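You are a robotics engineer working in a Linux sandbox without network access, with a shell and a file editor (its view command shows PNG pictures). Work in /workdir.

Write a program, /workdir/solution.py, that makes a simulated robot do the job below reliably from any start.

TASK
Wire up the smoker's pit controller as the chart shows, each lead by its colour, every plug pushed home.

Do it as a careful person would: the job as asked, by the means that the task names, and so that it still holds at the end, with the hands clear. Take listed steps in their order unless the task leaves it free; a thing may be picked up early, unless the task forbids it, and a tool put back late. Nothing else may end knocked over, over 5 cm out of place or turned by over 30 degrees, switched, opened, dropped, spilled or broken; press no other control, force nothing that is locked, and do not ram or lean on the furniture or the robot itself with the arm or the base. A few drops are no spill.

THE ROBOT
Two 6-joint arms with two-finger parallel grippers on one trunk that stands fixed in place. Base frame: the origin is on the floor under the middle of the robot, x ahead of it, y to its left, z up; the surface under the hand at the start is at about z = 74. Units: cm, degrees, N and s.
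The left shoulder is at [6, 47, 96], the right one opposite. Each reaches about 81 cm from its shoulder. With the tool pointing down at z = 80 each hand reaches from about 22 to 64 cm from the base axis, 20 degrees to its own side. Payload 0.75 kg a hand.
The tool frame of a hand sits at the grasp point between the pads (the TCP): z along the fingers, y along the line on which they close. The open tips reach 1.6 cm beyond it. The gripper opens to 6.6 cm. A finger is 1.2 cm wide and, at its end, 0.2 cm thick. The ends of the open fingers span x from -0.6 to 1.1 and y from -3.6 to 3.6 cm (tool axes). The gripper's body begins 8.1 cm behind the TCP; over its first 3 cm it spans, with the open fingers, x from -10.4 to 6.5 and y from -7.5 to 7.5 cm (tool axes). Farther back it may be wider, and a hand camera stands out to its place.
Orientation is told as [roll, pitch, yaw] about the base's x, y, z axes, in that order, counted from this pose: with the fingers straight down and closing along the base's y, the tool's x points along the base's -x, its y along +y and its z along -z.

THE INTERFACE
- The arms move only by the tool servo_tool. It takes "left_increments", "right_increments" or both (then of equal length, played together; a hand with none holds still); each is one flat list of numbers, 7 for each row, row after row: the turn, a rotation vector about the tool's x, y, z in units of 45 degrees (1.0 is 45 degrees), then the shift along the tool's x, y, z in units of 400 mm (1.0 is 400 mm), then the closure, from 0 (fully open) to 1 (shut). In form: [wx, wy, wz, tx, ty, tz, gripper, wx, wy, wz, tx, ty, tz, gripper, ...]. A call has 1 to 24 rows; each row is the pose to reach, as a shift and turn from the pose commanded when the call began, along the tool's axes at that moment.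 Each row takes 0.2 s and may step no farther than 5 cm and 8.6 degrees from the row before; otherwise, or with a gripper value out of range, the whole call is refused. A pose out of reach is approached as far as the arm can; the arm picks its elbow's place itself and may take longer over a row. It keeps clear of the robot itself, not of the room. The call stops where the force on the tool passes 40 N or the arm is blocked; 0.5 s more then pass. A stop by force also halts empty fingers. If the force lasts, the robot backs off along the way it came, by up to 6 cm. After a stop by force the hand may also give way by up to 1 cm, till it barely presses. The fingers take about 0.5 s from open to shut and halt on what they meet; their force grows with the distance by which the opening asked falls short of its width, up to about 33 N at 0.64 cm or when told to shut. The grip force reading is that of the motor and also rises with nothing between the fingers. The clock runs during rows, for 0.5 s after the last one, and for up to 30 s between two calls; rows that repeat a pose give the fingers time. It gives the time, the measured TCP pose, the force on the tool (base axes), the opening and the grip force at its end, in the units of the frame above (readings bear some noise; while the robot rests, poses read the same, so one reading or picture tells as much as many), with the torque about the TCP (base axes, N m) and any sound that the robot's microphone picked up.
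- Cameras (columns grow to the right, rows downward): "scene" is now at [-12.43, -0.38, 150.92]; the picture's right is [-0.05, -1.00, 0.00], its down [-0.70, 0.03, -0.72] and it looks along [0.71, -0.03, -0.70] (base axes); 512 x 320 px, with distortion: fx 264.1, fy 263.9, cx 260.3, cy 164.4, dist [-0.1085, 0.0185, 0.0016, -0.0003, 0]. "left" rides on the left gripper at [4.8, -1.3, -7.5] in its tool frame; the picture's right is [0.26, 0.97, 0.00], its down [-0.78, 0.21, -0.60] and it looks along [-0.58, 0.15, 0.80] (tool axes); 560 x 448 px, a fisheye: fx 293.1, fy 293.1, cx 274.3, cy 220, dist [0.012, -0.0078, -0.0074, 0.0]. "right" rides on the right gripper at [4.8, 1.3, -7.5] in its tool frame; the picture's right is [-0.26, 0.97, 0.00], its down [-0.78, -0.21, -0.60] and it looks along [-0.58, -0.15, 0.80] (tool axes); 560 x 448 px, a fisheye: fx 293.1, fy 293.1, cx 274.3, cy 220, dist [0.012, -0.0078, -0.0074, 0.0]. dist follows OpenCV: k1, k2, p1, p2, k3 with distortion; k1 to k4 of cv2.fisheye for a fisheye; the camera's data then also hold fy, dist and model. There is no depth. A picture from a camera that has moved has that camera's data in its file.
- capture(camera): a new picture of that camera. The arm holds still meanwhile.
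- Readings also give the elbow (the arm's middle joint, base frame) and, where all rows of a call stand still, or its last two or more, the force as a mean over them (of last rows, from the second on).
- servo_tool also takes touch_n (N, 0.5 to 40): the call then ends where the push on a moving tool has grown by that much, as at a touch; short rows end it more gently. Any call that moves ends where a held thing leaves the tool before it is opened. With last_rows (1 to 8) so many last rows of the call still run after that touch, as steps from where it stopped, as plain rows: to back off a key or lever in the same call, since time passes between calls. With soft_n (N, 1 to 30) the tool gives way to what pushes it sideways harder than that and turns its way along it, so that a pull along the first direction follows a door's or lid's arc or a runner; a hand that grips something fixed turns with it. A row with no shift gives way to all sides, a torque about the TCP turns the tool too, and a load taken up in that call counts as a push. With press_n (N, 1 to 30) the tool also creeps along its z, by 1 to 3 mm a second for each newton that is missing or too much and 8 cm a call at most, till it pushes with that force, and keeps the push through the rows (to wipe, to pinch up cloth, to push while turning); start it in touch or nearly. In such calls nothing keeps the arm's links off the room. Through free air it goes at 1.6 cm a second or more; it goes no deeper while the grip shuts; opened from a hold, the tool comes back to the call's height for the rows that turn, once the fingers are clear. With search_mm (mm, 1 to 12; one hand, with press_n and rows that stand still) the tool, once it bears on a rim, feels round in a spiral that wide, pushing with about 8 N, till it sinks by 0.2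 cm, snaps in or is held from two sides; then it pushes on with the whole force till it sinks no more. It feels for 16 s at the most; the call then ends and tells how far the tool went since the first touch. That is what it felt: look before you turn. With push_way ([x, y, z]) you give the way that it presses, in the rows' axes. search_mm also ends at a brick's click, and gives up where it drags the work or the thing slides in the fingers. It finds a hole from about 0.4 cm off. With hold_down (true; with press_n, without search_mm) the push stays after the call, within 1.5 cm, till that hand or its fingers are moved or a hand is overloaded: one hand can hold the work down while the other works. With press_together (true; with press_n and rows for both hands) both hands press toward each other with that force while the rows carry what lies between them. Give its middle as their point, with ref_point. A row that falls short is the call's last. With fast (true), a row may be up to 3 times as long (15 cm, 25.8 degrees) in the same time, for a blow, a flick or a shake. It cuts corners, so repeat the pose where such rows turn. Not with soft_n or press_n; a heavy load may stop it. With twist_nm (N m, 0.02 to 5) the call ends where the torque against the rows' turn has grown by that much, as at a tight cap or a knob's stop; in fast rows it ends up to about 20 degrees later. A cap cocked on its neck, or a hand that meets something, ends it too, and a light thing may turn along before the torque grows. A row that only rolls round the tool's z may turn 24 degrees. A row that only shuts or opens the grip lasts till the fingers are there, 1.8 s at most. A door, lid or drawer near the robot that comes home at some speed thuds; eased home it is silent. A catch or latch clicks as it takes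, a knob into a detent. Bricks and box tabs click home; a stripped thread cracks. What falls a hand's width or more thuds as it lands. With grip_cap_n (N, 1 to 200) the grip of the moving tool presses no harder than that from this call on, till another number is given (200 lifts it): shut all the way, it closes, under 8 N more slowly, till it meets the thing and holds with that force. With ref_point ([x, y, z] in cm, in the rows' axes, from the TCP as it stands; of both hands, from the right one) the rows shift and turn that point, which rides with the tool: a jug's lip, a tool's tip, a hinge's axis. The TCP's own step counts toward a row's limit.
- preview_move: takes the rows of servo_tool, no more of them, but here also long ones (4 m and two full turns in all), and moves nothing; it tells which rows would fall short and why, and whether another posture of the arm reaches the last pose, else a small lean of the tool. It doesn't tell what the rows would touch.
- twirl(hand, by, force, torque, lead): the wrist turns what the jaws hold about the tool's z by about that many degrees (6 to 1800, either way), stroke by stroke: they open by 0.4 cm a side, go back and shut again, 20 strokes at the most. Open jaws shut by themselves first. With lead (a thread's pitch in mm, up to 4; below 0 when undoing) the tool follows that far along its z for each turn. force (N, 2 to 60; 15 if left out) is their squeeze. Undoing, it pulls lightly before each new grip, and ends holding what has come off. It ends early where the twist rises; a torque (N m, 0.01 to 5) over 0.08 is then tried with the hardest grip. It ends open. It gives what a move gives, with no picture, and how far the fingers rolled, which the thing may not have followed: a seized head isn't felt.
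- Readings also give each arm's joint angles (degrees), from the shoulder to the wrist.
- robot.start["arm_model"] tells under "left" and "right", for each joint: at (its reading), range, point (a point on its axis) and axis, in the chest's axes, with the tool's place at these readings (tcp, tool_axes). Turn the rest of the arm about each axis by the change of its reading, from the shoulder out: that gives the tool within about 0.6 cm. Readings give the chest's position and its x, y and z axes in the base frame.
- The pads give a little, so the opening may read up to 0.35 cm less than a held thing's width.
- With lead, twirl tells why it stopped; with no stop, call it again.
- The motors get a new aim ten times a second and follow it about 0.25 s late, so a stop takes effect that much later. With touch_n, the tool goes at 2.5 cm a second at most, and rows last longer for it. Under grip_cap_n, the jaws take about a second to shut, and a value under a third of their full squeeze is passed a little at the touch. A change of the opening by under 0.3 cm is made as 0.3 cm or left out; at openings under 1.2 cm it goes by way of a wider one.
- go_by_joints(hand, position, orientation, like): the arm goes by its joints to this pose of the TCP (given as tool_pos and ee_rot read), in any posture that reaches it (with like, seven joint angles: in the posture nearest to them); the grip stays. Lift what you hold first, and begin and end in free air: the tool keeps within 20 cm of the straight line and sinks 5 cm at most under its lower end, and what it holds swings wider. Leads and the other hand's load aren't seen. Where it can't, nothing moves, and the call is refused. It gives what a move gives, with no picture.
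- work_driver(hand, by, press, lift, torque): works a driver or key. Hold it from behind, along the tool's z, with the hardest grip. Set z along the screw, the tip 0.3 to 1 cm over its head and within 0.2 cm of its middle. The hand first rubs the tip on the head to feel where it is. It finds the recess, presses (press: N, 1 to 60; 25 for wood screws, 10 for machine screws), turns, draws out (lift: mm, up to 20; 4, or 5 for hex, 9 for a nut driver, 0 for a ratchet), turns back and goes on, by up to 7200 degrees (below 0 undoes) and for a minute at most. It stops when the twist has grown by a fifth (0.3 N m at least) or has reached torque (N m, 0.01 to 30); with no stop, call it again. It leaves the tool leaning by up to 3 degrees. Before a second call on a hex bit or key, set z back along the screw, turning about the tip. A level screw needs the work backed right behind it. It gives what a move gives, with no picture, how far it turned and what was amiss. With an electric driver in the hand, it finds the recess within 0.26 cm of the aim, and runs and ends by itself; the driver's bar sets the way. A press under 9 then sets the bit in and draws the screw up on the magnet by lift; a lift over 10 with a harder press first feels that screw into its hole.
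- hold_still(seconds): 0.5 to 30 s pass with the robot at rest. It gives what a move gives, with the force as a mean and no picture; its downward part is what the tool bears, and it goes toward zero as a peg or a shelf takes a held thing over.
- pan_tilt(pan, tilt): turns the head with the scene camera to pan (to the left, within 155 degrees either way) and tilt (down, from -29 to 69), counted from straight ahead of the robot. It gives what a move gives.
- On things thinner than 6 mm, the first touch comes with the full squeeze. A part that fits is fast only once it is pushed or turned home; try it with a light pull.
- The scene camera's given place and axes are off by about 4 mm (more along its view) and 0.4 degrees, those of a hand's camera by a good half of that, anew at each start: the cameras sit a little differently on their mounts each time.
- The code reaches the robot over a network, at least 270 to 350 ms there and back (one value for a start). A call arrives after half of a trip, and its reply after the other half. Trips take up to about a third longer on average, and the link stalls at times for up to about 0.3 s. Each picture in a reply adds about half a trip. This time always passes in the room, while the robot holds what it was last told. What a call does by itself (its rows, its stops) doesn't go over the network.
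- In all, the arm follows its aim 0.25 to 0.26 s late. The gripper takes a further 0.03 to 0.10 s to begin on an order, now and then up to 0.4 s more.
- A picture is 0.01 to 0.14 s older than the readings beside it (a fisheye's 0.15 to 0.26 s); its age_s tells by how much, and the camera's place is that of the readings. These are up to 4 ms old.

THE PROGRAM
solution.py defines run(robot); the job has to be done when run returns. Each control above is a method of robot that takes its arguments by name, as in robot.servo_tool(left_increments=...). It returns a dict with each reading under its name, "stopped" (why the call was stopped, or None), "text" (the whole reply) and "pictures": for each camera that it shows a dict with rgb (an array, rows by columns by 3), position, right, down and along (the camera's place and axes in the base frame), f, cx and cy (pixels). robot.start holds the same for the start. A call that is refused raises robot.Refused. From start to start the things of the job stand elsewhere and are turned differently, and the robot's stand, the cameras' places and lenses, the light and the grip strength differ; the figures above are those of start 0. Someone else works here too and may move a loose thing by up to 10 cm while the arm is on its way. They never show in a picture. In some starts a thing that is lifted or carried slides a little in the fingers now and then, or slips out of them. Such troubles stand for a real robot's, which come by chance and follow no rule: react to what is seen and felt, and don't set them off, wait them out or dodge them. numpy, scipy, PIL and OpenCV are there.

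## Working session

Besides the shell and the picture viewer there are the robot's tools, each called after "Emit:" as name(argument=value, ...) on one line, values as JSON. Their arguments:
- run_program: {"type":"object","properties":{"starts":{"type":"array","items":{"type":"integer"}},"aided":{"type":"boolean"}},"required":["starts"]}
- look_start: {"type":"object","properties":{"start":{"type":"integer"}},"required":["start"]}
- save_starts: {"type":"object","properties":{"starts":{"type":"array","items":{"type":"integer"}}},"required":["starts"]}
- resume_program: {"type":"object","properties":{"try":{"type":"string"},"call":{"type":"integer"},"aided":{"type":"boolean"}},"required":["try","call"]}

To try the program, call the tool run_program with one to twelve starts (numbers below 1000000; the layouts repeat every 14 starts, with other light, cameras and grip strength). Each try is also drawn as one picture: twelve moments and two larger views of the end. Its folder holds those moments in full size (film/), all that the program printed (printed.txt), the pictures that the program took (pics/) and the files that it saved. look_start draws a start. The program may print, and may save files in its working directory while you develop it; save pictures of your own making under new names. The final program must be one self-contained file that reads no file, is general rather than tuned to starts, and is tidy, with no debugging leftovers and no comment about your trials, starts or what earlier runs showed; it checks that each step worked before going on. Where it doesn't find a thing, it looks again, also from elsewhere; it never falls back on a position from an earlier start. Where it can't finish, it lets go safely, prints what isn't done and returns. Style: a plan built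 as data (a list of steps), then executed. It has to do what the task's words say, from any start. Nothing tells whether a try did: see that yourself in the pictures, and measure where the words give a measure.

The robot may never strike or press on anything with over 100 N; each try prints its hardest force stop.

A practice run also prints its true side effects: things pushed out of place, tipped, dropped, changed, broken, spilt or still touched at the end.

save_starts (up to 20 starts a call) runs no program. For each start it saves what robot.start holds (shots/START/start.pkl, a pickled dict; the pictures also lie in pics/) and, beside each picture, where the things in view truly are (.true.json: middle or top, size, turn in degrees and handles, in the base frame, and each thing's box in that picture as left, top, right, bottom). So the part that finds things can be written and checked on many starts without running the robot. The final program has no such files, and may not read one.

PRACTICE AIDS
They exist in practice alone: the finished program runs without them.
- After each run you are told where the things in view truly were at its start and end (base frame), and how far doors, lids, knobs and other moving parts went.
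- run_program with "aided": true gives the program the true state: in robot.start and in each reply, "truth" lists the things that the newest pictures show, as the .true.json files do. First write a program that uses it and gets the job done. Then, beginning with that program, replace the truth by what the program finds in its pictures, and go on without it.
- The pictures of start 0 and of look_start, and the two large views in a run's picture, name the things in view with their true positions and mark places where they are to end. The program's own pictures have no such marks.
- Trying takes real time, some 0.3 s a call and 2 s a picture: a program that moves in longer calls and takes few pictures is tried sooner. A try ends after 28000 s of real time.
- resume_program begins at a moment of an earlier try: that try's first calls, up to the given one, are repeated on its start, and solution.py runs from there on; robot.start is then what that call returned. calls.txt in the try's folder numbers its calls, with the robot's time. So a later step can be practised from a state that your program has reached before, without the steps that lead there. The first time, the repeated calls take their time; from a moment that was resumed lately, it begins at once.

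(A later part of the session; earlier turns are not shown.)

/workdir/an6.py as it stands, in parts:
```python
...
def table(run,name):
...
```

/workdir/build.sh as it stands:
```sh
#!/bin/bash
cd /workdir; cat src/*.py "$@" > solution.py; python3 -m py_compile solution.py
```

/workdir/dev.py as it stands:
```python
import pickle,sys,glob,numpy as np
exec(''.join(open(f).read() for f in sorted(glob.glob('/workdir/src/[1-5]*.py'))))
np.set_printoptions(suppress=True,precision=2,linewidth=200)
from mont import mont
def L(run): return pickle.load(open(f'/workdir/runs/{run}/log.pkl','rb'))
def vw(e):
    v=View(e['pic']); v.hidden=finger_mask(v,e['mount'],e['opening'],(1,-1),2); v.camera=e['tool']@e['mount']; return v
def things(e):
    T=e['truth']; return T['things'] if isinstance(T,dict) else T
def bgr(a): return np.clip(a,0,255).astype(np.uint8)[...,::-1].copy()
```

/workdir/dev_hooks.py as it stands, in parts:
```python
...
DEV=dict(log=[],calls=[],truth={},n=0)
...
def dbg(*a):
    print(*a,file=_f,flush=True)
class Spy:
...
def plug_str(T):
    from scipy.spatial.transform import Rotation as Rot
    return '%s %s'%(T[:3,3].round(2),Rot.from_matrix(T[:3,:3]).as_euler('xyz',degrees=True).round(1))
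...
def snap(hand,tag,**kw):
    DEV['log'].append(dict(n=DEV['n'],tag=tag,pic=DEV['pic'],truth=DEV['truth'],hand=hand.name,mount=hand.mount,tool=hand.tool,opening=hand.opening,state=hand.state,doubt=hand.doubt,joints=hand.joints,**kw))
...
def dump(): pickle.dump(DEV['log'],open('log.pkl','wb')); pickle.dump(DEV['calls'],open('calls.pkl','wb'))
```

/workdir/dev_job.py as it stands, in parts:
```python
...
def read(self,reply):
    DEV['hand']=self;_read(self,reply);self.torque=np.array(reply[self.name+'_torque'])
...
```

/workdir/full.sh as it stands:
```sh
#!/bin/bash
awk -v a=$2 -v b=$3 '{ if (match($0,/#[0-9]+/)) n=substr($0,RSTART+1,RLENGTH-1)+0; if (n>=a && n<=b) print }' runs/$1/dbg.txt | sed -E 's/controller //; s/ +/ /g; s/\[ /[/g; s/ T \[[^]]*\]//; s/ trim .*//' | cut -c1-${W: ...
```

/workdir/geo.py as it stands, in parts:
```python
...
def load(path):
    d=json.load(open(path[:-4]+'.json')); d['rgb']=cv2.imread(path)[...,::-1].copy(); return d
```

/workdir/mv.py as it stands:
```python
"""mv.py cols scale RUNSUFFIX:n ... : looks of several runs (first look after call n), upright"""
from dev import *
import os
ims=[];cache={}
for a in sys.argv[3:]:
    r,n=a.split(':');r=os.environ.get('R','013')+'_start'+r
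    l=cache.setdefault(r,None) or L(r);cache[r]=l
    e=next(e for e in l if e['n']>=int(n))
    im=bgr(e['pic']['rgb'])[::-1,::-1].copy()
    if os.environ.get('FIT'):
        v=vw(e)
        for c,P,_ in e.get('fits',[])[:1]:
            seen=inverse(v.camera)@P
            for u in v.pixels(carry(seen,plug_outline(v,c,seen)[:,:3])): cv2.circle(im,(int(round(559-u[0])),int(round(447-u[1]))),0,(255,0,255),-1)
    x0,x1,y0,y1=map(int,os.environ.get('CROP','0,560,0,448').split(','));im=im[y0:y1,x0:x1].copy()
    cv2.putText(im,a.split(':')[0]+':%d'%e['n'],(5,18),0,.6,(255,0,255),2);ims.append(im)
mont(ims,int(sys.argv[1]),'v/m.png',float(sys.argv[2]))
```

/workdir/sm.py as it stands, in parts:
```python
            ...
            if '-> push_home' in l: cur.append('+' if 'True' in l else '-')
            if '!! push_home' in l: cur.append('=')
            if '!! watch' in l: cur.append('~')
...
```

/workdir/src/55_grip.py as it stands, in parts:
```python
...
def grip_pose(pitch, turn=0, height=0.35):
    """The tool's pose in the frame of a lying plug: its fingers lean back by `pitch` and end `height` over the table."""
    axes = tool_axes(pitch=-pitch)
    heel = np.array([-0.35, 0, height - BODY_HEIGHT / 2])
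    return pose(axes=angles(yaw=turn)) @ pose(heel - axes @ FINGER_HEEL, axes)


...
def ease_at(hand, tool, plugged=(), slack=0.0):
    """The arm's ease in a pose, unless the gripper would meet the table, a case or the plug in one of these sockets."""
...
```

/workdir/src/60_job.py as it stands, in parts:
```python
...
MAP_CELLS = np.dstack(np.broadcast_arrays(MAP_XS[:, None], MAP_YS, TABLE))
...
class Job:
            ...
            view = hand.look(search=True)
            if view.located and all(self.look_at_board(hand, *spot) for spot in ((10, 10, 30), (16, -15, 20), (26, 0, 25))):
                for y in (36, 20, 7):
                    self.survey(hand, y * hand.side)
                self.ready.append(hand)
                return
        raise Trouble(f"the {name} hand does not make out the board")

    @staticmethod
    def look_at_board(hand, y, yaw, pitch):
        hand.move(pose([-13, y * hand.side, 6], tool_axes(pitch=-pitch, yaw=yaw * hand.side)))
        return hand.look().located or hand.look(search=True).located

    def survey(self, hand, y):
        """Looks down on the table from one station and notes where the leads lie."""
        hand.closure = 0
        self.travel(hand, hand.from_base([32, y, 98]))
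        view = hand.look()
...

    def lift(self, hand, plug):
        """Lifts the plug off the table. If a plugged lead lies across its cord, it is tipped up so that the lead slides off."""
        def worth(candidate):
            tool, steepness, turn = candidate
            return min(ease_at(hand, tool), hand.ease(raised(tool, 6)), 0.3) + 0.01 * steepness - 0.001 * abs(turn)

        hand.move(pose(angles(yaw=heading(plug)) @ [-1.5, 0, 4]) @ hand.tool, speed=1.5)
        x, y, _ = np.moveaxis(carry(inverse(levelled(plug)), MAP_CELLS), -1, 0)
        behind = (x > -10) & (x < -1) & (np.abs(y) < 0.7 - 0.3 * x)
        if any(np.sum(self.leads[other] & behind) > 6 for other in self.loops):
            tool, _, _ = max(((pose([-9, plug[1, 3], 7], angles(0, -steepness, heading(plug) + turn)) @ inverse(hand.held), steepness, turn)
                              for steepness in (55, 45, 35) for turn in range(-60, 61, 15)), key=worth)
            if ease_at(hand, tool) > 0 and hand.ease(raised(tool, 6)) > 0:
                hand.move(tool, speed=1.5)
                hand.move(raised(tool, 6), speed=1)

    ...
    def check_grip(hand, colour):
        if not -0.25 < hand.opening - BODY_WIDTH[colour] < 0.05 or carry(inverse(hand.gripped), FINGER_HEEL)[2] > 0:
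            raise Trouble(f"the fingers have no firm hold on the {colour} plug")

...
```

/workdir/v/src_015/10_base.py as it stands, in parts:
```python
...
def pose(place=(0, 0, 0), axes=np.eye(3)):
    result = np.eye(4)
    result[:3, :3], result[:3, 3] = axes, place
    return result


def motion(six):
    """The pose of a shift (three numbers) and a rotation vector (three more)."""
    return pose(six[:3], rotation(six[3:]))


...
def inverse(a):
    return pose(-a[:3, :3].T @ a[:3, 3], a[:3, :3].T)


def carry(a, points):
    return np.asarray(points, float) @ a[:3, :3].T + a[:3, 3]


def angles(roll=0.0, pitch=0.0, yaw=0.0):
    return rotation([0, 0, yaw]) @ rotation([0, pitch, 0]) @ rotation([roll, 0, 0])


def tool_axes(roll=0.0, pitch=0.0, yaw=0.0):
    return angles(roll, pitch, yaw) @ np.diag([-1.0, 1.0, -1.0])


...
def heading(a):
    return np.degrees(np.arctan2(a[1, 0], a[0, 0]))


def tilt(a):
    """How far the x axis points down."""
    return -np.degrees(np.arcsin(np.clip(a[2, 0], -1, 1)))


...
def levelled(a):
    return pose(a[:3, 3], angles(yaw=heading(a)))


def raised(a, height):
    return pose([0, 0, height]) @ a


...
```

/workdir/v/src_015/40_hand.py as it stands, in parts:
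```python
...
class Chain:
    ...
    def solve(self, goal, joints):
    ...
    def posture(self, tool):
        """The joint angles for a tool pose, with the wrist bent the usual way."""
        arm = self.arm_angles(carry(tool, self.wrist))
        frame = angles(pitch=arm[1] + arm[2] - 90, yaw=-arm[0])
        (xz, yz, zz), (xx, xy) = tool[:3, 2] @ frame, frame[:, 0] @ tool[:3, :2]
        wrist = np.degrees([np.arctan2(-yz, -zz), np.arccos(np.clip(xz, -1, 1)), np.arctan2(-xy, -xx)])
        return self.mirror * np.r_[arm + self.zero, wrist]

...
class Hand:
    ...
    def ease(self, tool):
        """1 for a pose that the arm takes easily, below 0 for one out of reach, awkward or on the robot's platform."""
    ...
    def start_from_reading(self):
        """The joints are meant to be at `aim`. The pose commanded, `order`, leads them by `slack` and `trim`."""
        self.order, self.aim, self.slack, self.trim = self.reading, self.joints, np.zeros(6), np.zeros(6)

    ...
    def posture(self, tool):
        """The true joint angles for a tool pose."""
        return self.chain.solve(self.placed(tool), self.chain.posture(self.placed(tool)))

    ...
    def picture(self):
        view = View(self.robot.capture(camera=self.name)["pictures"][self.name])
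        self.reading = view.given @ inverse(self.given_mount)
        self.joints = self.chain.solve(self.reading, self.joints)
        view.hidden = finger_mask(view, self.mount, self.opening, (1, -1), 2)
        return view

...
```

```bash
cd /workdir && python3 - <<'E'
p='src/60_job.py';s=open(p).read()
a=s.index('    def lift(self, hand, plug):');b=s.index('    @staticmethod\n    def check_grip')
s=s[:a]+'''    def crossed(self, plug):
        """Whether a plugged lead lies across the cord just behind this plug."""
        x, y, _ = np.moveaxis(carry(inverse(levelled(plug)), MAP_CELLS), -1, 0)
        behind = (x > -10) & (x < -1) & (np.abs(y) < 0.7 - 0.3 * x)
        return any(np.sum(self.leads[other] & behind) > 6 for other in self.loops)

    def lift(self, hand, plug):
        """Lifts the plug off the table. If another lead may ride on its cord, it is tipped up for that to slide off."""
        def worth(tool):
            return -tilt(tool @ hand.held) - 0.2 * np.abs(hand.posture(tool) - hand.joints).max()

        hand.move(pose(angles(yaw=heading(plug)) @ [-1.5, 0, 4]) @ hand.tool, speed=1.5)
        if self.crossed(plug):
            steep = [pose([-9, plug[1, 3], 7], angles(0, -up, heading(plug) + turn)) @ inverse(hand.held)
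                     for up in (55, 45, 35) for turn in range(-60, 61, 15)]
            steep = [tool for tool in steep if min(ease_at(hand, tool), hand.ease(raised(tool, 6))) > 0.15]
            if steep:
                tool = max(steep, key=worth)
                hand.move(tool, speed=1.5)
                hand.move(raised(tool, 6), speed=1)

'''+s[b:]
s=s.replace("BODY_WIDTH[colour] < 0.05 or carry","BODY_WIDTH[colour] < -0.03 or carry")
open(p,'w').write(s)
E
cat > mkres.py <<'E'
"""mkres.py RUN CALL snippetfile : writes dev_resume.py that restores the job's state at that call"""
from dev import *
import base64,zlib,re
run,N=sys.argv[1],int(sys.argv[2]);st=run.split('start')[1]
start=pickle.load(open(f'shots/{st}/start.pkl','rb'));start.pop('truth',None)
for p in start['pictures'].values(): p['rgb']=np.zeros_like(p['rgb'])
log=L(run);C=pickle.load(open(f'runs/{run}/calls.pkl','rb'));S={}
for h in('left','right'):
    e=[e for e in log if e['hand']==h and e['n']<=N][-1]
    order=pose(start[h+'_tool_pos'],tool_axes(*start[h+'_ee_rot']));cl=0
    for n,k,kw,o in C:
        if n>N: break
        if k=='servo_tool' and h+'_increments' in kw:
            r=np.array(kw[h+'_increments'][-7:]);order=order@motion(np.r_[r[3:6]*40,r[:3]*45]);cl=r[6]
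            if o['stopped']: order=pose(o[h+'_tool_pos'],tool_axes(*o[h+'_ee_rot']))
        last=o if h+'_tool_pos' in o else last
    S[h]=dict(mount=e['mount'],state=e['state'],doubt=e['doubt'],order=order,closure=cl,reply={k:v for k,v in last.items() if k!='heard'})
seated=[];served={}
for l in open(f'runs/{run}/dbg.txt'):
    m=re.match(r'#(\d+) t=\d+ push_home\((\w+):(\w+):(.*)\)',l)
    if m:
        if int(m[1])>N:break
        cur=m
    if '-> push_home True' in l: seated.append(cur[4]);served[cur[4]]=cur[2]
blob=base64.b64encode(zlib.compress(pickle.dumps((start,S,seated,served)))).decode()
open('dev_resume.py','w').write('''
def run(robot):
    import base64,zlib
    start,S,seated,served=pickle.loads(zlib.decompress(base64.b64decode(%r)))
    robot=DEV['spy']=Spy(robot);robot.__dict__['start']=start
    job=Job(robot);job.ready=list(job.hands.values());job.board=S['left']['state'][:4].copy()
    for n,h in job.hands.items():
        s=S[n];h.mount,h.state,h.doubt,h.closure=s['mount'],s['state'],s['doubt'],s['closure'];h.read(s['reply']);h.start_from_reading()
        h.order=s['order'];h.aim=h.chain.solve(h.order,h.joints);h.seen_at=h.joints
    job.seated={s:0 for s in seated};job.served={s:(job.hands[h],grip_pose(30)) for s,h in served.items()}
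    try:
%s
    finally:
        dump();dbg('END')
'''%(blob,''.join('        '+l for l in open(sys.argv[3]))))
print(seated)
E
cat > dev_lift.py <<'E'
_lift=Job.lift
def lift(self,hand,plug):
    dbg('   crossed',self.crossed(plug));_move=hand.move
    def move(*a,**k):
        _move(*a,**k);v=hand.picture();snap(hand,'lift');dbg('     #%d lift'%DEV['n'],plug_str(hand.tool@hand.held),'q',hand.joints.round(),hand.force)
        self.robot.capture(camera='scene')
    if self.crossed(plug): hand.move=move
    try: _lift(self,hand,plug)
    finally: hand.__dict__.pop('move',None)
Job.lift=lift
E
echo "job.attempt(Job.plug_in,'yellow','controller PIT')" > v/snip.py
grep -n "plug_in(yellow, controller PIT\|plug_in(green, hub" runs/015_start{45,54,47,70}/dbg.txt | head; sed -n 376,380p runs/015_start45/calls.txt | cut -c1-100
```

```text
runs/015_start45/dbg.txt:312:#247 t=525 plug_in(green, hub MEAT)
runs/015_start45/dbg.txt:480:#378 t=806 plug_in(yellow, controller PIT)
runs/015_start45/dbg.txt:664:#501 t=1080 plug_in(yellow, controller PIT)
runs/015_start54/dbg.txt:320:#232 t=450 plug_in(green, hub MEAT)
runs/015_start54/dbg.txt:515:#387 t=780 plug_in(yellow, controller PIT)
runs/015_start47/dbg.txt:308:#245 t=512 plug_in(green, hub MEAT)
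runs/015_start47/dbg.txt:461:#360 t=767 plug_in(yellow, controller PIT)
runs/015_start47/dbg.txt:572:#435 t=922 plug_in(yellow, controller PIT)
runs/015_start70/dbg.txt:285:#232 t=490 plug_in(green, hub MEAT)
runs/015_start70/dbg.txt:522:#427 t=926 plug_in(yellow, controller PIT)
376 801.7 s capture
377 805.8 s servo_tool
378 806.1 s capture
379 809.4 s servo_tool
380 809.8 s capture
```

```bash
cd /workdir && python3 mkres.py 015_start45 378 v/snip.py && ./build.sh dev_hooks.py dev_job.py dev_lift.py dev_resume.py
```

```text
['damper MOTOR', 'controller DAMPER', 'battery OUT', 'controller POWER', 'hub MEAT', 'controller MEAT']
```

Emit:
resume_program(try="015_start45", call=378, aided=true)

```text
start 45: the program ran to its end; ended at 897 s after 49 calls; force stops 0; side effects: none; picture: runs/017_start45/film.png
truly, at the start (base frame, cm): yellow lead middle [28.6, 25.5, 74.3]; yellow plug middle [37.1, 35.5, 74.6], turned -63.0 degrees; yellow plug middle [41.6, 26.6, 74.6], turned -63.0 degrees; red lead middle [33.1, 6.9, 74.3]; red plug middle [45.0, 11.8, 74.6], turned -91.0 degrees; red plug middle [45.0, 1.8, 74.6], turned -91.0 degrees; blue lead middle [32.8, 0.7, 74.4]; blue plug middle [45.1, 5.4, 74.6], turned -94.0 degrees; blue plug middle [44.6, -4.6, 74.6], turned -88.0 degrees; green lead middle [30.1, -13.5, 74.3]; green plug middle [37.2, -2.4, 74.7], turned -57.0 degrees; green plug middle [42.9, -10.6, 74.6], turned -55.0 degrees; black lead middle [31.5, -36.7, 74.3]; black plug middle [41.2, -28.2, 74.6], turned -72.0 degrees; black plug middle [44.3, -37.7, 74.6], turned -72.0 degrees
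truly, at the end (base frame, cm): yellow lead middle [39.2, 14.9, 75.2]; yellow plug middle [39.3, 35.3, 74.6], turned 9.0 degrees; yellow plug middle [52.8, 4.2, 78.5], turned -91.0 degrees; red lead middle [41.6, 19.2, 75.9]; red plug middle [52.6, 30.5, 78.5], turned -89.0 degrees; red plug middle [52.6, 8.4, 78.5], turned -90.0 degrees; blue lead middle [41.9, -19.7, 75.9]; blue plug middle [52.8, -8.4, 78.5], turned -90.0 degrees; blue plug middle [52.8, -32.0, 78.5], turned -90.0 degrees; green lead middle [41.2, 8.5, 76.0]; green plug middle [52.8, 17.3, 78.5], turned -90.0 degrees; green plug middle [52.8, 0.0, 78.5], turned -90.0 degrees; black lead middle [31.5, -36.7, 74.3]; black plug middle [41.2, -28.2, 74.6], turned -71.0 degrees; black plug middle [44.3, -37.7, 74.6], turned -72.0 degrees; wiring chart middle [76.4, 0.5, 91.8], turned -89.0 degrees
```

```bash
cd /workdir; ls runs/017_start45; ./full.sh 017_start45 0 30 | grep -v -E "creep err|  fit" | head -40; R=017 python3 mv.py 3 0.9 45:14 45:19 45:22 45:25 45:31 45:48
```

```text
calls.pkl
calls.txt
dbg.txt
film
film.png
log.pkl
pics
printed.txt
solution.py
#0 t=0 plug_in(yellow, PIT)
#0 t=0 gap_at(yellow, PIT)
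#0 t=0 locate(yellow, PIT, [])
#0 t=0 survey(left, 7)
 #3 look left jump [-0.03 -0.01 0.08 0.07 -0.17 -0.03]
#3 t=811 survey(left, 20)
 #5 look left jump [0.05 0.04 -0. -0. 0.07 0.05]
 -> locate [-12.6 26.52 -3.85] [0. 0. 24.]
 -> choose [left [-13.05 26.33 -2.29] [-180. 30. -156.] hold0.0 None]
#5 t=814 examine(left, yellow, [-12.6 26.52 -3.85] [0. 0. 24.], [-13.05 26.33 -2.29] [-180. 30. -156.])
 #7 look left jump [0.07 0.01 0.04 0.11 -0.02 0.21]
 #9 look left LOST jump [-0.05 -0.04 0.09 0.01 -0.06 0. ]
 measured yellow 104/127 [-12.64 26.53 -3.85] [0. 0. 27.1] true [41.7, 26.6, 74.6] 27 tilt 0 mine [41.2, 26.8, 74.4]
 -> examine [-12.64 26.53 -3.85] [0. 0. 27.1]
 -> choose [left [-13.08 26.31 -2.29] [-180. 30. -152.9] hold0.0 None]
#9 t=823 pick(left, yellow, [-12.64 26.53 -3.85] [0. 0. 27.1], [-13.08 26.31 -2.29] [-180. 30. -152.9], hold0.0)
 #11 look left LOST jump [-0.03 -0.05 0.08 -0.02 -0.1 -0.03]
 fit yellow [0.13 0.01 -0.01 0.93 0.25 0.59] 72/75 [-12.53 26.6 -3.86] [0.9 0.2 27.6] true [41.7, 26.6, 74.6] 27 tilt 0 mine [41.3, 26.9, 74.4]
 #14 fingers 2.4 -> 2.40 F [-4.1 3.3 3.8] q [42. 29. 117. -48. 37. 112.]
 #17 fingers 0.0 -> 1.19 F [-1.2 1.3 4.5] q [42. 31. 117. -50. 36. 115.]
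 crossed True
#17 t=837 lift(left:yellow:PIT, [-12.64 26.53 -3.85] [0. 0. 27.1])
 #19 lift [-14.23 26.07 -0.4 ] [1. 0.5 27.9] q [45. 24. 119. -44. 40. 110.] [6. -5.7 -7.2]
 #22 lift [-8.87 26.65 6.91] [0.9 -54.9 26.3] q [55. 40. 116. -89. 83. 153.] [0.4 -0.6 3.1]
 #25 lift [-8.83 26.69 12.81] [1. -55.4 26.4] q [55. 30. 118. -88. 83. 146.] [4.4 -6.9 -7.2]
 contact ('yellow', 'blue', 1.25) 0.0
#29 t=858 insert(left:yellow:PIT)
```

View /workdir/v/m.png

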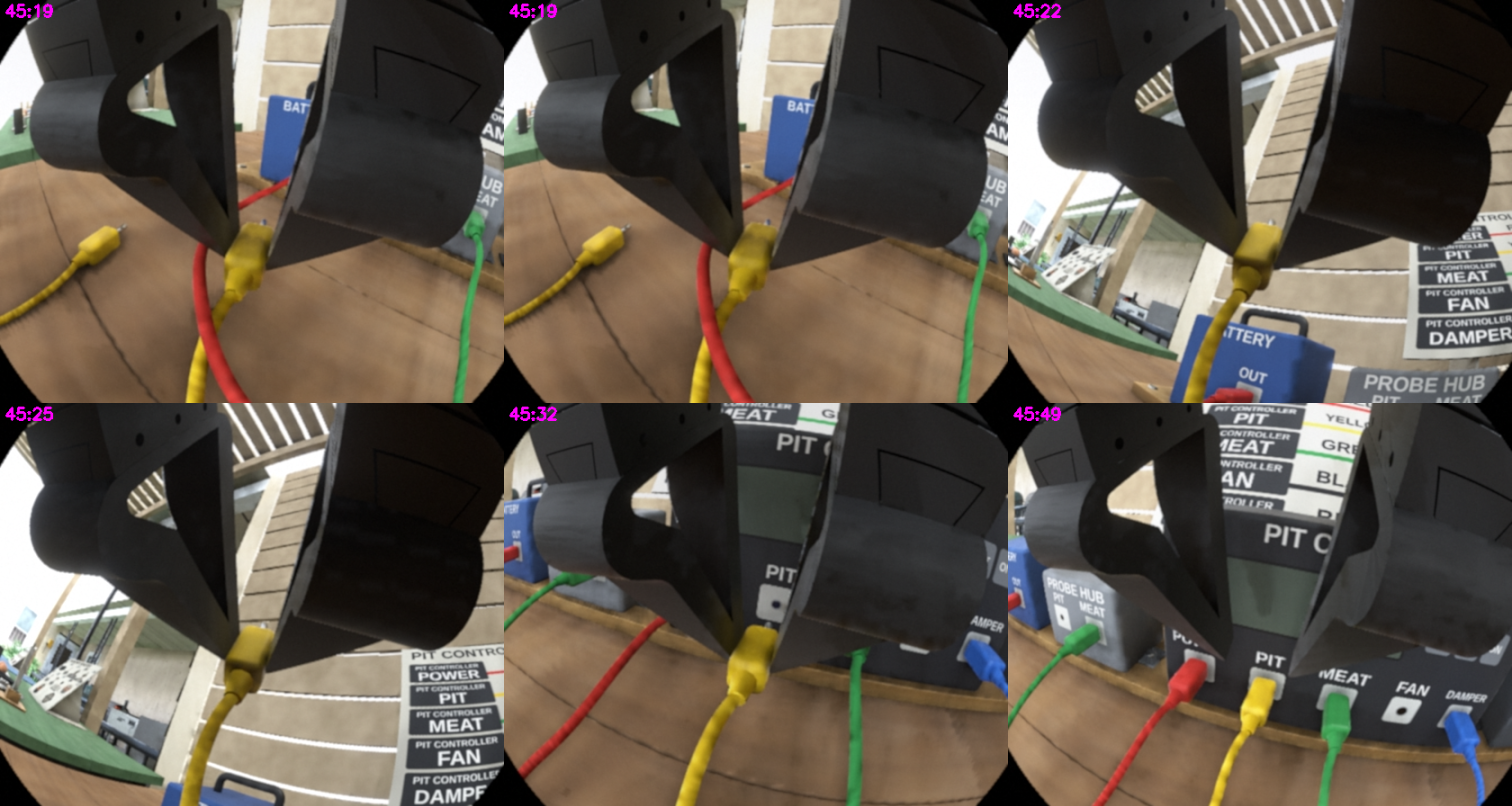

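```bash
cd /workdir && cat >> dev_job.py <<'E'
_cr=Job.crossed
def crossed(self,plug):
    r=_cr(self,plug);dbg('   crossed',r);return r
Job.crossed=crossed
E
sed -i "s/if '!! push_home' in l: cur.append('=')/if 'sticks in' in l and '!! insert' in l: cur.append('=')\n            if 'crossed True' in l: cur.append('^')/" sm.py
./build.sh dev_hooks.py dev_job.py && mkdir -p v/src_018 && cp src/* v/src_018/
```

```text
(no output)
```

Emit:
run_program(starts=[112,113,114,115,116,117,118,119,121,122,124,125])

```text
start 112: the program ran to its end; ended at 2575 s after 1275 calls; force stops 2, the hardest at 58 N; side effects: none; picture: runs/018_start112/film.png
truly, at the start (base frame, cm): yellow lead middle [34.3, 34.9, 74.3]; yellow plug middle [42.6, 45.0, 74.6], turned -62.0 degrees; yellow plug middle [47.4, 36.2, 74.6], turned -62.0 degrees; red lead middle [32.7, 5.7, 74.6]; red plug middle [42.2, 14.4, 74.6], turned -71.0 degrees; red plug middle [45.8, 5.0, 74.6], turned -72.0 degrees; blue lead middle [33.0, 5.4, 74.5]; blue plug middle [45.3, 9.3, 74.6], turned -91.0 degrees; blue plug middle [44.7, -0.7, 74.7], turned -95.0 degrees; green lead middle [30.6, -5.8, 74.3]; green plug middle [43.4, -8.3, 74.6], turned -123.0 degrees; green plug middle [38.0, -16.7, 74.6], turned -123.0 degrees; black lead middle [35.9, -23.4, 74.3]; black plug middle [49.1, -20.7, 74.6], turned -107.0 degrees; black plug middle [46.3, -30.3, 74.6], turned -107.0 degrees
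truly, at the end (base frame, cm): yellow lead middle [43.4, 17.5, 76.3]; yellow plug middle [52.8, 26.7, 78.5], turned -90.0 degrees; yellow plug middle [52.8, 9.2, 78.5], turned 88.0 degrees; red lead middle [43.0, 21.1, 77.2]; red plug middle [52.6, 35.4, 78.5], turned -87.0 degrees; red plug middle [52.5, 13.4, 78.6], turned -90.0 degrees; blue lead middle [42.5, -12.8, 75.9]; blue plug middle [52.7, -3.4, 78.5], turned -91.0 degrees; blue plug middle [52.8, -27.0, 78.4], turned -91.0 degrees; green lead middle [41.9, 13.3, 77.0]; green plug middle [52.8, 5.0, 78.5], turned 61.0 degrees; green plug middle [52.8, 22.3, 78.5], turned 90.0 degrees; black lead middle [41.3, -9.3, 76.0]; black plug middle [52.5, 0.7, 78.4], turned -87.0 degrees; black plug middle [52.6, -14.0, 78.5], turned -89.0 degrees
the green plug does not find its way into hub MEAT
the fingers missed the green plug; trying again
the fingers missed the green plug; trying again
the fingers missed the green plug; trying again
the fingers missed the green plug; trying again
the fingers missed the green plug; trying again
the fingers missed the green plug; trying again
the fingers missed the green plug; trying again
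the fingers missed the green plug; trying again
the fingers missed the green plug; trying again
the fingers missed the green plug; trying again
the green plug could not be picked up
the green plug has slid in the fingers
the fingers missed the green plug; trying again
the fingers missed the green plug; trying again
the fingers missed the green plug; trying again
the fingers missed the green plug; trying again
the fingers missed the green plug; trying again
the fingers missed the green plug; trying again
the fingers missed the green plug; trying again
the fingers missed the green plug; trying again
the fingers missed the green plug; trying again
the fingers missed the green plug; trying again
the green plug could not be picked up
the fingers missed the yellow plug; trying again
the left arm was stopped: stopped in row 1 (left hand): the force on the tool passed its limit at 58 N (the readings are from after the stop); the commanded pose is now the measured one
the left arm was stopped: stopped in row 2 (left hand): the force on the tool passed its limit at 40 N (the readings are from after the stop); the commanded pose is now the measured one
no loose red plug is to be seen
the fingers missed the green plug; trying again
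the fingers missed the green plug; trying again

start 113: the program ran to its end; ended at 1095 s after 539 calls; force stops 0; side effects: none; picture: runs/018_start113/film.png
truly, at the start (base frame, cm): yellow lead middle [26.7, 27.9, 74.2]; yellow plug middle [38.5, 33.6, 74.6], turned -87.0 degrees; yellow plug middle [39.1, 23.6, 74.6], turned -87.0 degrees; red lead middle [30.5, 8.6, 74.3]; red plug middle [42.6, 13.1, 74.6], turned -93.0 degrees; red plug middle [42.2, 3.1, 74.6], turned -93.0 degrees; blue lead middle [35.2, -10.1, 74.3]; blue plug middle [46.3, -3.2, 74.6], turned -80.0 degrees; blue plug middle [48.0, -13.0, 74.6], turned -80.0 degrees; green lead middle [30.0, -25.5, 74.3]; green plug middle [39.5, -16.5, 74.6], turned -69.0 degrees; green plug middle [43.1, -25.9, 74.6], turned -69.0 degrees; black lead middle [32.8, -39.6, 74.3]; black plug middle [43.8, -32.7, 74.6], turned -81.0 degrees; black plug middle [45.4, -42.6, 74.6], turned -81.0 degrees
truly, at the end (base frame, cm): yellow lead middle [41.2, 7.5, 76.2]; yellow plug middle [52.8, 16.7, 78.5], turned -90.0 degrees; yellow plug middle [52.8, -0.8, 78.5], turned -90.0 degrees; red lead middle [41.7, 14.5, 75.9]; red plug middle [52.6, 25.5, 78.5], turned -90.0 degrees; red plug middle [52.6, 3.4, 78.5], turned -90.0 degrees; blue lead middle [41.9, -25.4, 75.9]; blue plug middle [52.8, -13.4, 78.5], turned -90.0 degrees; blue plug middle [52.8, -37.0, 78.5], turned -90.0 degrees; green lead middle [41.3, 3.9, 76.0]; green plug middle [52.8, 12.3, 78.5], turned -90.0 degrees; green plug middle [52.8, -5.0, 78.5], turned -90.0 degrees; black lead middle [41.1, -17.0, 77.6]; black plug middle [52.6, -9.2, 78.5], turned 90.0 degrees
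the black plug has slid in the fingers

start 114: the program ran to its end; ended at 1223 s after 597 calls; force stops 1, the hardest at 40 N; side effects: none; picture: runs/018_start114/film.png
truly, at the start (base frame, cm): yellow lead middle [29.9, 23.2, 74.4]; yellow plug middle [37.6, 33.8, 74.6], turned -59.0 degrees; yellow plug middle [42.8, 25.3, 74.6], turned -59.0 degrees; red lead middle [29.5, 15.4, 74.3]; red plug middle [41.7, 19.9, 74.7], turned -94.0 degrees; red plug middle [41.0, 9.8, 74.6], turned -92.0 degrees; blue lead middle [27.4, -5.2, 74.3]; blue plug middle [37.6, 3.0, 74.6], turned -74.0 degrees; blue plug middle [40.4, -6.6, 74.6], turned -74.0 degrees; green lead middle [28.0, -22.4, 74.3]; green plug middle [39.3, -15.7, 74.6], turned -82.0 degrees; green plug middle [40.7, -25.6, 74.6], turned -82.0 degrees; black lead middle [29.7, -42.1, 74.3]; black plug middle [39.6, -33.8, 74.6], turned -73.0 degrees; black plug middle [42.6, -43.4, 74.6], turned -73.0 degrees
truly, at the end (base frame, cm): yellow lead middle [36.1, 7.4, 76.1]; yellow plug middle [47.8, 16.7, 78.4], turned -89.0 degrees; yellow plug middle [47.8, -0.8, 78.5], turned -90.0 degrees; red lead middle [37.1, 13.9, 75.5]; red plug middle [47.5, 25.4, 78.4], turned -87.0 degrees; red plug middle [47.6, 3.4, 78.5], turned -90.0 degrees; blue lead middle [37.7, -23.1, 75.7]; blue plug middle [47.8, -13.4, 78.5], turned -90.0 degrees; blue plug middle [47.7, -36.9, 78.4], turned -93.0 degrees; green lead middle [36.3, 3.4, 75.9]; green plug middle [47.8, 12.3, 78.5], turned -90.0 degrees; green plug middle [47.8, -5.0, 78.5], turned -90.0 degrees; black lead middle [36.7, -17.4, 76.4]; black plug middle [47.6, -9.2, 78.5], turned -90.0 degrees; black plug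 middle [47.6, -24.0, 78.5], turned -90.0 degrees
the fingers have no firm hold on the yellow plug; trying again
the fingers missed the yellow plug; trying again

start 115: the program ran to its end; ended at 1118 s after 561 calls; force stops 1, the hardest at 40 N; side effects: none; picture: runs/018_start115/film.png
truly, at the start (base frame, cm): yellow lead middle [28.6, 25.5, 74.3]; yellow plug middle [37.1, 35.5, 74.6], turned -63.0 degrees; yellow plug middle [41.6, 26.6, 74.6], turned -63.0 degrees; red lead middle [33.1, 6.9, 74.3]; red plug middle [45.0, 11.8, 74.6], turned -91.0 degrees; red plug middle [45.0, 1.8, 74.6], turned -91.0 degrees; blue lead middle [32.8, 0.7, 74.4]; blue plug middle [45.1, 5.4, 74.6], turned -94.0 degrees; blue plug middle [44.6, -4.6, 74.6], turned -88.0 degrees; green lead middle [30.1, -13.5, 74.3]; green plug middle [37.2, -2.4, 74.7], turned -57.0 degrees; green plug middle [42.9, -10.6, 74.6], turned -55.0 degrees; black lead middle [31.5, -36.7, 74.3]; black plug middle [41.2, -28.2, 74.6], turned -72.0 degrees; black plug middle [44.3, -37.7, 74.6], turned -72.0 degrees
truly, at the end (base frame, cm): yellow lead middle [41.6, 15.3, 76.0]; yellow plug middle [52.8, 21.7, 78.5], turned -90.0 degrees; yellow plug middle [52.8, 4.2, 78.5], turned -90.0 degrees; red lead middle [41.8, 18.3, 75.9]; red plug middle [52.6, 30.5, 78.5], turned -89.0 degrees; red plug middle [52.6, 8.4, 78.5], turned -90.0 degrees; blue lead middle [43.0, -16.6, 76.1]; blue plug middle [52.8, -8.3, 78.5], turned -92.0 degrees; blue plug middle [52.6, -31.8, 78.5], turned -96.0 degrees; green lead middle [50.9, 10.8, 80.1]; green plug middle [52.8, 0.0, 78.5], turned 90.0 degrees; green plug middle [52.7, 17.3, 78.5], turned 116.0 degrees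; black lead middle [41.1, -11.3, 76.1]; black plug middle [52.6, -4.2, 78.5], turned -90.0 degrees; black plug middle [52.6, -19.0, 78.6], turned -90.0 degrees
the fingers missed the green plug; trying again

start 116: the program ran to its end; ended at 1120 s after 555 calls; force stops 0; side effects: none; picture: runs/018_start116/film.png
truly, at the start (base frame, cm): yellow lead middle [30.8, 36.9, 74.3]; yellow plug middle [43.9, 37.6, 74.6], turned -110.0 degrees; yellow plug middle [40.5, 28.1, 74.6], turned -110.0 degrees; red lead middle [32.9, 14.3, 74.4]; red plug middle [42.6, 22.7, 74.6], turned -71.0 degrees; red plug middle [45.8, 13.2, 74.6], turned -74.0 degrees; blue lead middle [32.3, 2.7, 74.3]; blue plug middle [45.0, 5.4, 74.7], turned -100.0 degrees; blue plug middle [43.2, -4.4, 74.6], turned -101.0 degrees; green lead middle [37.2, -13.2, 74.3]; green plug middle [49.3, -8.0, 74.6], turned -89.0 degrees; green plug middle [49.4, -18.0, 74.6], turned -89.0 degrees; black lead middle [27.3, -31.5, 74.2]; black plug middle [39.8, -28.4, 74.6], turned -99.0 degrees; black plug middle [38.2, -38.3, 74.6], turned -99.0 degrees
truly, at the end (base frame, cm): yellow lead middle [41.2, 12.5, 76.2]; yellow plug middle [52.8, 21.7, 78.5], turned -89.0 degrees; yellow plug middle [52.8, 4.2, 78.5], turned -90.0 degrees; red lead middle [41.7, 18.7, 75.8]; red plug middle [52.6, 30.5, 78.5], turned -90.0 degrees; red plug middle [52.6, 8.4, 78.5], turned -90.0 degrees; blue lead middle [42.4, -18.5, 75.8]; blue plug middle [52.8, -8.4, 78.5], turned -92.0 degrees; blue plug middle [52.8, -32.0, 78.5], turned -90.0 degrees; green lead middle [41.3, 8.5, 75.9]; green plug middle [52.8, 17.3, 78.5], turned -90.0 degrees; green plug middle [52.8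, 0.0, 78.5], turned -90.0 degrees; black lead middle [41.1, -11.3, 76.1]; black plug middle [52.6, -4.2, 78.5], turned -89.0 degrees

start 117: the program ran to its end; ended at 1120 s after 543 calls; force stops 2, the hardest at 40 N; side effects: none; picture: runs/018_start117/film.png
truly, at the start (base frame, cm): yellow lead middle [32.7, 35.9, 74.3]; yellow plug middle [44.0, 42.6, 74.6], turned -81.0 degrees; yellow plug middle [45.5, 32.7, 74.6], turned -81.0 degrees; red lead middle [33.1, 18.5, 74.4]; red plug middle [43.2, 27.1, 74.6], turned -70.0 degrees; red plug middle [45.5, 17.6, 74.6], turned -71.0 degrees; blue lead middle [36.0, 5.7, 74.5]; blue plug middle [46.9, 11.7, 74.6], turned -86.0 degrees; blue plug middle [49.1, 2.1, 74.6], turned -84.0 degrees; green lead middle [30.7, -9.5, 74.4]; green plug middle [42.7, -4.1, 74.6], turned -87.0 degrees; green plug middle [43.0, -14.0, 74.6], turned -90.0 degrees; black lead middle [28.4, -21.0, 74.3]; black plug middle [41.3, -22.4, 74.6], turned -120.0 degrees; black plug middle [36.3, -31.1, 74.6], turned -120.0 degrees
truly, at the end (base frame, cm): yellow lead middle [41.2, 17.3, 76.1]; yellow plug middle [52.9, 26.7, 78.5], turned -90.0 degrees; yellow plug middle [52.8, 9.2, 78.5], turned -90.0 degrees; red lead middle [43.7, 22.3, 76.7]; red plug middle [52.6, 35.5, 78.4], turned 90.0 degrees; red plug middle [52.6, 13.4, 78.5], turned -90.0 degrees; blue lead middle [42.5, -12.9, 75.9]; blue plug middle [52.8, -3.4, 78.5], turned -91.0 degrees; blue plug middle [52.8, -26.9, 78.5], turned -92.0 degrees; green lead middle [41.2, 14.1, 76.0]; green plug middle [52.8, 22.3, 78.5], turned -90.0 degrees; green plug middle [52.7, 5.0, 78.5], turned -91.0 degrees; black lead middle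 [42.6, -9.7, 76.1]; black plug middle [52.6, 0.8, 78.5], turned -89.0 degrees
the fingers have no firm hold on the blue plug; trying again
the black plug sticks in blower FAN

start 118: the program ran to its end; ended at 1247 s after 613 calls; force stops 0; side effects: none; picture: runs/018_start118/film.png
truly, at the start (base frame, cm): yellow lead middle [28.8, 36.1, 74.3]; yellow plug middle [42.5, 36.3, 74.6], turned -101.0 degrees; yellow plug middle [38.1, 28.7, 74.6], turned -104.0 degrees; red lead middle [32.5, 19.6, 74.3]; red plug middle [45.6, 18.7, 74.6], turned -110.0 degrees; red plug middle [40.8, 10.1, 74.6], turned -117.0 degrees; blue lead middle [34.0, -7.2, 74.3]; blue plug middle [44.2, 1.0, 74.6], turned -74.0 degrees; blue plug middle [47.0, -8.7, 74.6], turned -74.0 degrees; green lead middle [27.1, -17.6, 74.3]; green plug middle [34.0, -6.4, 74.7], turned -54.0 degrees; green plug middle [39.8, -14.5, 74.6], turned -54.0 degrees; black lead middle [36.8, -42.7, 74.3]; black plug middle [47.6, -35.6, 74.6], turned -80.0 degrees; black plug middle [49.4, -45.5, 74.6], turned -80.0 degrees
truly, at the end (base frame, cm): yellow lead middle [41.2, 7.8, 76.2]; yellow plug middle [52.8, 16.7, 78.5], turned -90.0 degrees; yellow plug middle [52.8, -0.8, 78.5], turned -90.0 degrees; red lead middle [41.8, 14.5, 75.7]; red plug middle [52.6, 25.5, 78.5], turned -90.0 degrees; red plug middle [52.6, 3.4, 78.5], turned -90.0 degrees; blue lead middle [41.8, -26.1, 76.4]; blue plug middle [52.8, -13.5, 78.5], turned -88.0 degrees; blue plug middle [52.5, -36.9, 78.5], turned -93.0 degrees; green lead middle [42.5, 1.2, 76.7]; green plug middle [52.8, 12.3, 78.5], turned 90.0 degrees; green plug middle [52.8, -5.0, 78.5], turned -89.0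 degrees; black lead middle [41.1, -17.2, 77.7]; black plug middle [52.6, -9.2, 78.5], turned 91.0 degrees; black plug middle [52.6, -24.0, 78.6], turned -90.0 degrees
the black plug has slid in the fingers

start 119: the program ran to its end; ended at 1095 s after 529 calls; force stops 1, the hardest at 40 N; side effects: none; picture: runs/018_start119/film.png
truly, at the start (base frame, cm): yellow lead middle [34.3, 34.4, 74.3]; yellow plug middle [44.6, 42.6, 74.6], turned -74.0 degrees; yellow plug middle [47.3, 32.9, 74.6], turned -74.0 degrees; red lead middle [25.3, 11.2, 74.2]; red plug middle [38.2, 10.0, 74.6], turned -117.0 degrees; red plug middle [33.4, 1.0, 74.7], turned -123.0 degrees; blue lead middle [29.2, -1.6, 74.4]; blue plug middle [41.0, 5.0, 74.6], turned -79.0 degrees; blue plug middle [41.5, -5.1, 74.6], turned -86.0 degrees; green lead middle [25.3, -12.4, 74.2]; green plug middle [37.6, -9.0, 74.7], turned -102.0 degrees; green plug middle [36.9, -19.5, 74.6], turned -101.0 degrees; black lead middle [28.7, -26.3, 74.3]; black plug middle [41.7, -26.2, 74.6], turned -115.0 degrees; black plug middle [37.7, -35.3, 74.6], turned -114.0 degrees
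truly, at the end (base frame, cm): yellow lead middle [41.2, 12.7, 76.4]; yellow plug middle [52.8, 21.7, 78.5], turned -89.0 degrees; yellow plug middle [52.8, 4.2, 78.5], turned -90.0 degrees; red lead middle [41.7, 19.5, 75.8]; red plug middle [52.6, 30.5, 78.5], turned -89.0 degrees; red plug middle [52.6, 8.4, 78.5], turned -91.0 degrees; blue lead middle [42.1, -19.1, 75.9]; blue plug middle [52.8, -8.4, 78.5], turned -89.0 degrees; blue plug middle [52.8, -32.0, 78.5], turned -90.0 degrees; green lead middle [42.1, 6.5, 77.0]; green plug middle [52.8, 0.0, 78.5], turned 90.0 degrees; green plug middle [52.8, 17.3, 78.5], turned -90.0 degrees; black lead middle [42.1, -15.2, 76.2]; black plug middle [52.6, -4.2, 78.5], turned -90.0 degrees; black plug middle [52.6, -19.0, 78.5], turned -90.0 degrees
the green plug sticks in hub MEAT

start 121: the program ran to its end; ended at 1071 s after 523 calls; force stops 0; side effects: none; picture: runs/018_start121/film.png
truly, at the start (base frame, cm): yellow lead middle [32.3, 37.3, 74.3]; yellow plug middle [45.3, 39.0, 74.6], turned -105.0 degrees; yellow plug middle [42.7, 29.4, 74.6], turned -105.0 degrees; red lead middle [31.4, 6.0, 74.5]; red plug middle [43.0, 11.6, 74.6], turned -94.0 degrees; red plug middle [43.4, 1.4, 74.6], turned -84.0 degrees; blue lead middle [31.0, 5.4, 74.3]; blue plug middle [44.0, 5.6, 74.6], turned -106.0 degrees; blue plug middle [40.4, -4.1, 74.7], turned -116.0 degrees; green lead middle [28.7, -20.9, 74.4]; green plug middle [38.8, -11.7, 74.6], turned -69.0 degrees; green plug middle [41.4, -21.7, 74.7], turned -68.0 degrees; black lead middle [36.2, -30.4, 74.3]; black plug middle [48.5, -26.5, 74.6], turned -96.0 degrees; black plug middle [47.6, -36.5, 74.6],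 turned -96.0 degrees
truly, at the end (base frame, cm): yellow lead middle [41.2, 12.4, 76.1]; yellow plug middle [52.8, 21.7, 78.5], turned -90.0 degrees; yellow plug middle [52.8, 4.2, 78.5], turned -90.0 degrees; red lead middle [41.7, 19.3, 75.7]; red plug middle [52.6, 30.5, 78.4], turned -89.0 degrees; red plug middle [52.6, 8.4, 78.5], turned -90.0 degrees; blue lead middle [41.9, -20.2, 76.0]; blue plug middle [52.8, -8.4, 78.5], turned -90.0 degrees; blue plug middle [52.8, -32.0, 78.5], turned -91.0 degrees; green lead middle [41.3, 8.7, 75.9]; green plug middle [52.8, 17.3, 78.5], turned -90.0 degrees; green plug middle [52.8, 0.0, 78.5], turned -90.0 degrees; black lead middle [41.1, -11.4, 76.1]; black plug middle [52.6, -4.2, 78.5], turned -90.0 degrees; black plug middle [52.6, -19.0, 78.6], turned -90.0 degrees

start 122: the program ran to its end; ended at 1246 s after 604 calls; force stops 2, the hardest at 40 N; side effects: none; picture: runs/018_start122/film.png
truly, at the start (base frame, cm): yellow lead middle [25.3, 12.9, 74.2]; yellow plug middle [33.9, 22.8, 74.6], turned -63.0 degrees; yellow plug middle [38.4, 13.9, 74.6], turned -63.0 degrees; red lead middle [36.0, 9.6, 74.3]; red plug middle [46.9, 15.0, 74.6], turned -79.0 degrees; red plug middle [48.7, 5.1, 74.6], turned -79.0 degrees; blue lead middle [36.4, -4.2, 74.3]; blue plug middle [48.2, 1.5, 74.6], turned -87.0 degrees; blue plug middle [48.8, -8.5, 74.6], turned -87.0 degrees; green lead middle [35.3, -19.6, 74.3]; green plug middle [47.3, -13.4, 74.6], turned -90.0 degrees; green plug middle [47.4, -23.4, 74.6], turned -90.0 degrees; black lead middle [28.9, -31.9, 74.3]; black plug middle [39.0, -23.8, 74.6], turned -74.0 degrees; black plug middle [41.7, -33.4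, 74.6], turned -74.0 degrees
truly, at the end (base frame, cm): yellow lead middle [41.2, 7.5, 76.2]; yellow plug middle [52.8, 16.7, 78.5], turned -89.0 degrees; yellow plug middle [52.8, -0.8, 78.5], turned -90.0 degrees; red lead middle [41.7, 15.2, 75.9]; red plug middle [52.6, 25.5, 78.4], turned -89.0 degrees; red plug middle [52.6, 3.4, 78.5], turned -90.0 degrees; blue lead middle [41.9, -25.1, 75.8]; blue plug middle [52.8, -13.4, 78.5], turned -90.0 degrees; blue plug middle [52.8, -37.0, 78.5], turned -90.0 degrees; green lead middle [41.3, 2.7, 75.9]; green plug middle [52.8, 12.3, 78.5], turned -90.0 degrees; green plug middle [52.8, -5.0, 78.5], turned -90.0 degrees; black lead middle [41.9, -19.6, 76.4]; black plug middle [52.6, -9.2, 78.5], turned -90.0 degrees; black plug middle [52.5, -24.0, 78.5], turned -90.0 degrees
the fingers missed the yellow plug; trying again
the fingers missed the black plug; trying again

start 124: the program ran to its end; ended at 1267 s after 626 calls; force stops 2, the hardest at 40 N; side effects: none; picture: runs/018_start124/film.png
truly, at the start (base frame, cm): yellow lead middle [35.3, 34.7, 74.3]; yellow plug middle [48.1, 37.3, 74.6], turned -101.0 degrees; yellow plug middle [46.2, 27.4, 74.6], turned -101.0 degrees; red lead middle [33.3, 16.9, 74.3]; red plug middle [46.0, 19.2, 74.6], turned -103.0 degrees; red plug middle [43.8, 9.4, 74.6], turned -103.0 degrees; blue lead middle [34.9, -5.0, 74.3]; blue plug middle [47.9, -4.5, 74.6], turned -110.0 degrees; blue plug middle [44.5, -13.9, 74.6], turned -110.0 degrees; green lead middle [31.2, -13.4, 74.4]; green plug middle [43.3, -8.3, 74.6], turned -90.0 degrees; green plug middle [43.4, -18.3, 74.6], turned -90.0 degrees; black lead middle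 [31.3, -38.8, 74.3]; black plug middle [39.8, -29.1, 74.6], turned -64.0 degrees; black plug middle [44.2, -38.0, 74.6], turned -64.0 degrees
truly, at the end (base frame, cm): yellow lead middle [41.7, 15.3, 76.0]; yellow plug middle [52.8, 21.7, 78.5], turned -89.0 degrees; yellow plug middle [52.8, 4.2, 78.5], turned -90.0 degrees; red lead middle [41.9, 18.6, 75.6]; red plug middle [52.6, 30.5, 78.4], turned -89.0 degrees; red plug middle [52.5, 8.4, 78.4], turned -90.0 degrees; blue lead middle [42.3, -18.5, 76.0]; blue plug middle [52.8, -8.4, 78.5], turned -91.0 degrees; blue plug middle [52.8, -32.0, 78.5], turned -91.0 degrees; green lead middle [42.9, 6.1, 77.8]; green plug middle [52.8, 0.0, 78.5], turned 90.0 degrees; green plug middle [52.8, 17.3, 78.5], turned -90.0 degrees; black lead middle [41.1, -11.4, 76.0]; black plug middle [52.6, -4.2, 78.4], turned -89.0 degrees
the fingers missed the red plug; trying again
the fingers missed the green plug; trying again
the fingers missed the yellow plug; trying again
the yellow plug sticks in hub PIT

start 125: the program ran to its end; ended at 1126 s after 544 calls; force stops 0; side effects: none; picture: runs/018_start125/film.png
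truly, at the start (base frame, cm): yellow lead middle [28.8, 31.2, 74.3]; yellow plug middle [39.3, 39.0, 74.6], turned -76.0 degrees; yellow plug middle [41.7, 29.3, 74.6], turned -76.0 degrees; red lead middle [27.6, 8.1, 74.3]; red plug middle [39.5, 13.0, 74.6], turned -90.0 degrees; red plug middle [39.4, 3.0, 74.6], turned -90.0 degrees; blue lead middle [33.9, 2.0, 74.3]; blue plug middle [46.1, 6.7, 74.6], turned -91.0 degrees; blue plug middle [45.8, -3.3, 74.6], turned -91.0 degrees; green lead middle [35.6, -23.3, 74.3]; green plug middle [44.1, -13.3, 74.6], turned -63.0 degrees; green plug middle [48.7, -22.2, 74.7], turned -62.0 degrees; black lead middle [35.8, -27.3, 74.4]; black plug middle [48.5, -30.2, 74.6], turned -126.0 degrees; black plug middle [42.6, -38.3, 74.6], turned -125.0 degrees
truly, at the end (base frame, cm): yellow lead middle [41.2, 12.6, 76.1]; yellow plug middle [52.8, 21.7, 78.5], turned -90.0 degrees; yellow plug middle [52.8, 4.2, 78.5], turned -90.0 degrees; red lead middle [41.7, 19.0, 75.9]; red plug middle [52.6, 30.5, 78.5], turned -90.0 degrees; red plug middle [52.6, 8.4, 78.5], turned -90.0 degrees; blue lead middle [42.6, -18.0, 75.9]; blue plug middle [52.8, -8.4, 78.5], turned -90.0 degrees; blue plug middle [52.8, -32.0, 78.5], turned -90.0 degrees; green lead middle [41.4, 8.9, 75.9]; green plug middle [52.9, 17.3, 78.5], turned -90.0 degrees; green plug middle [52.8, 0.0, 78.5], turned -90.0 degrees; black lead middle [41.9, -13.8, 76.2]; black plug middle [52.6, -4.2, 78.5], turned -90.0 degrees; black plug middle [52.6, -19.0, 78.5], turned -90.0 degrees
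```

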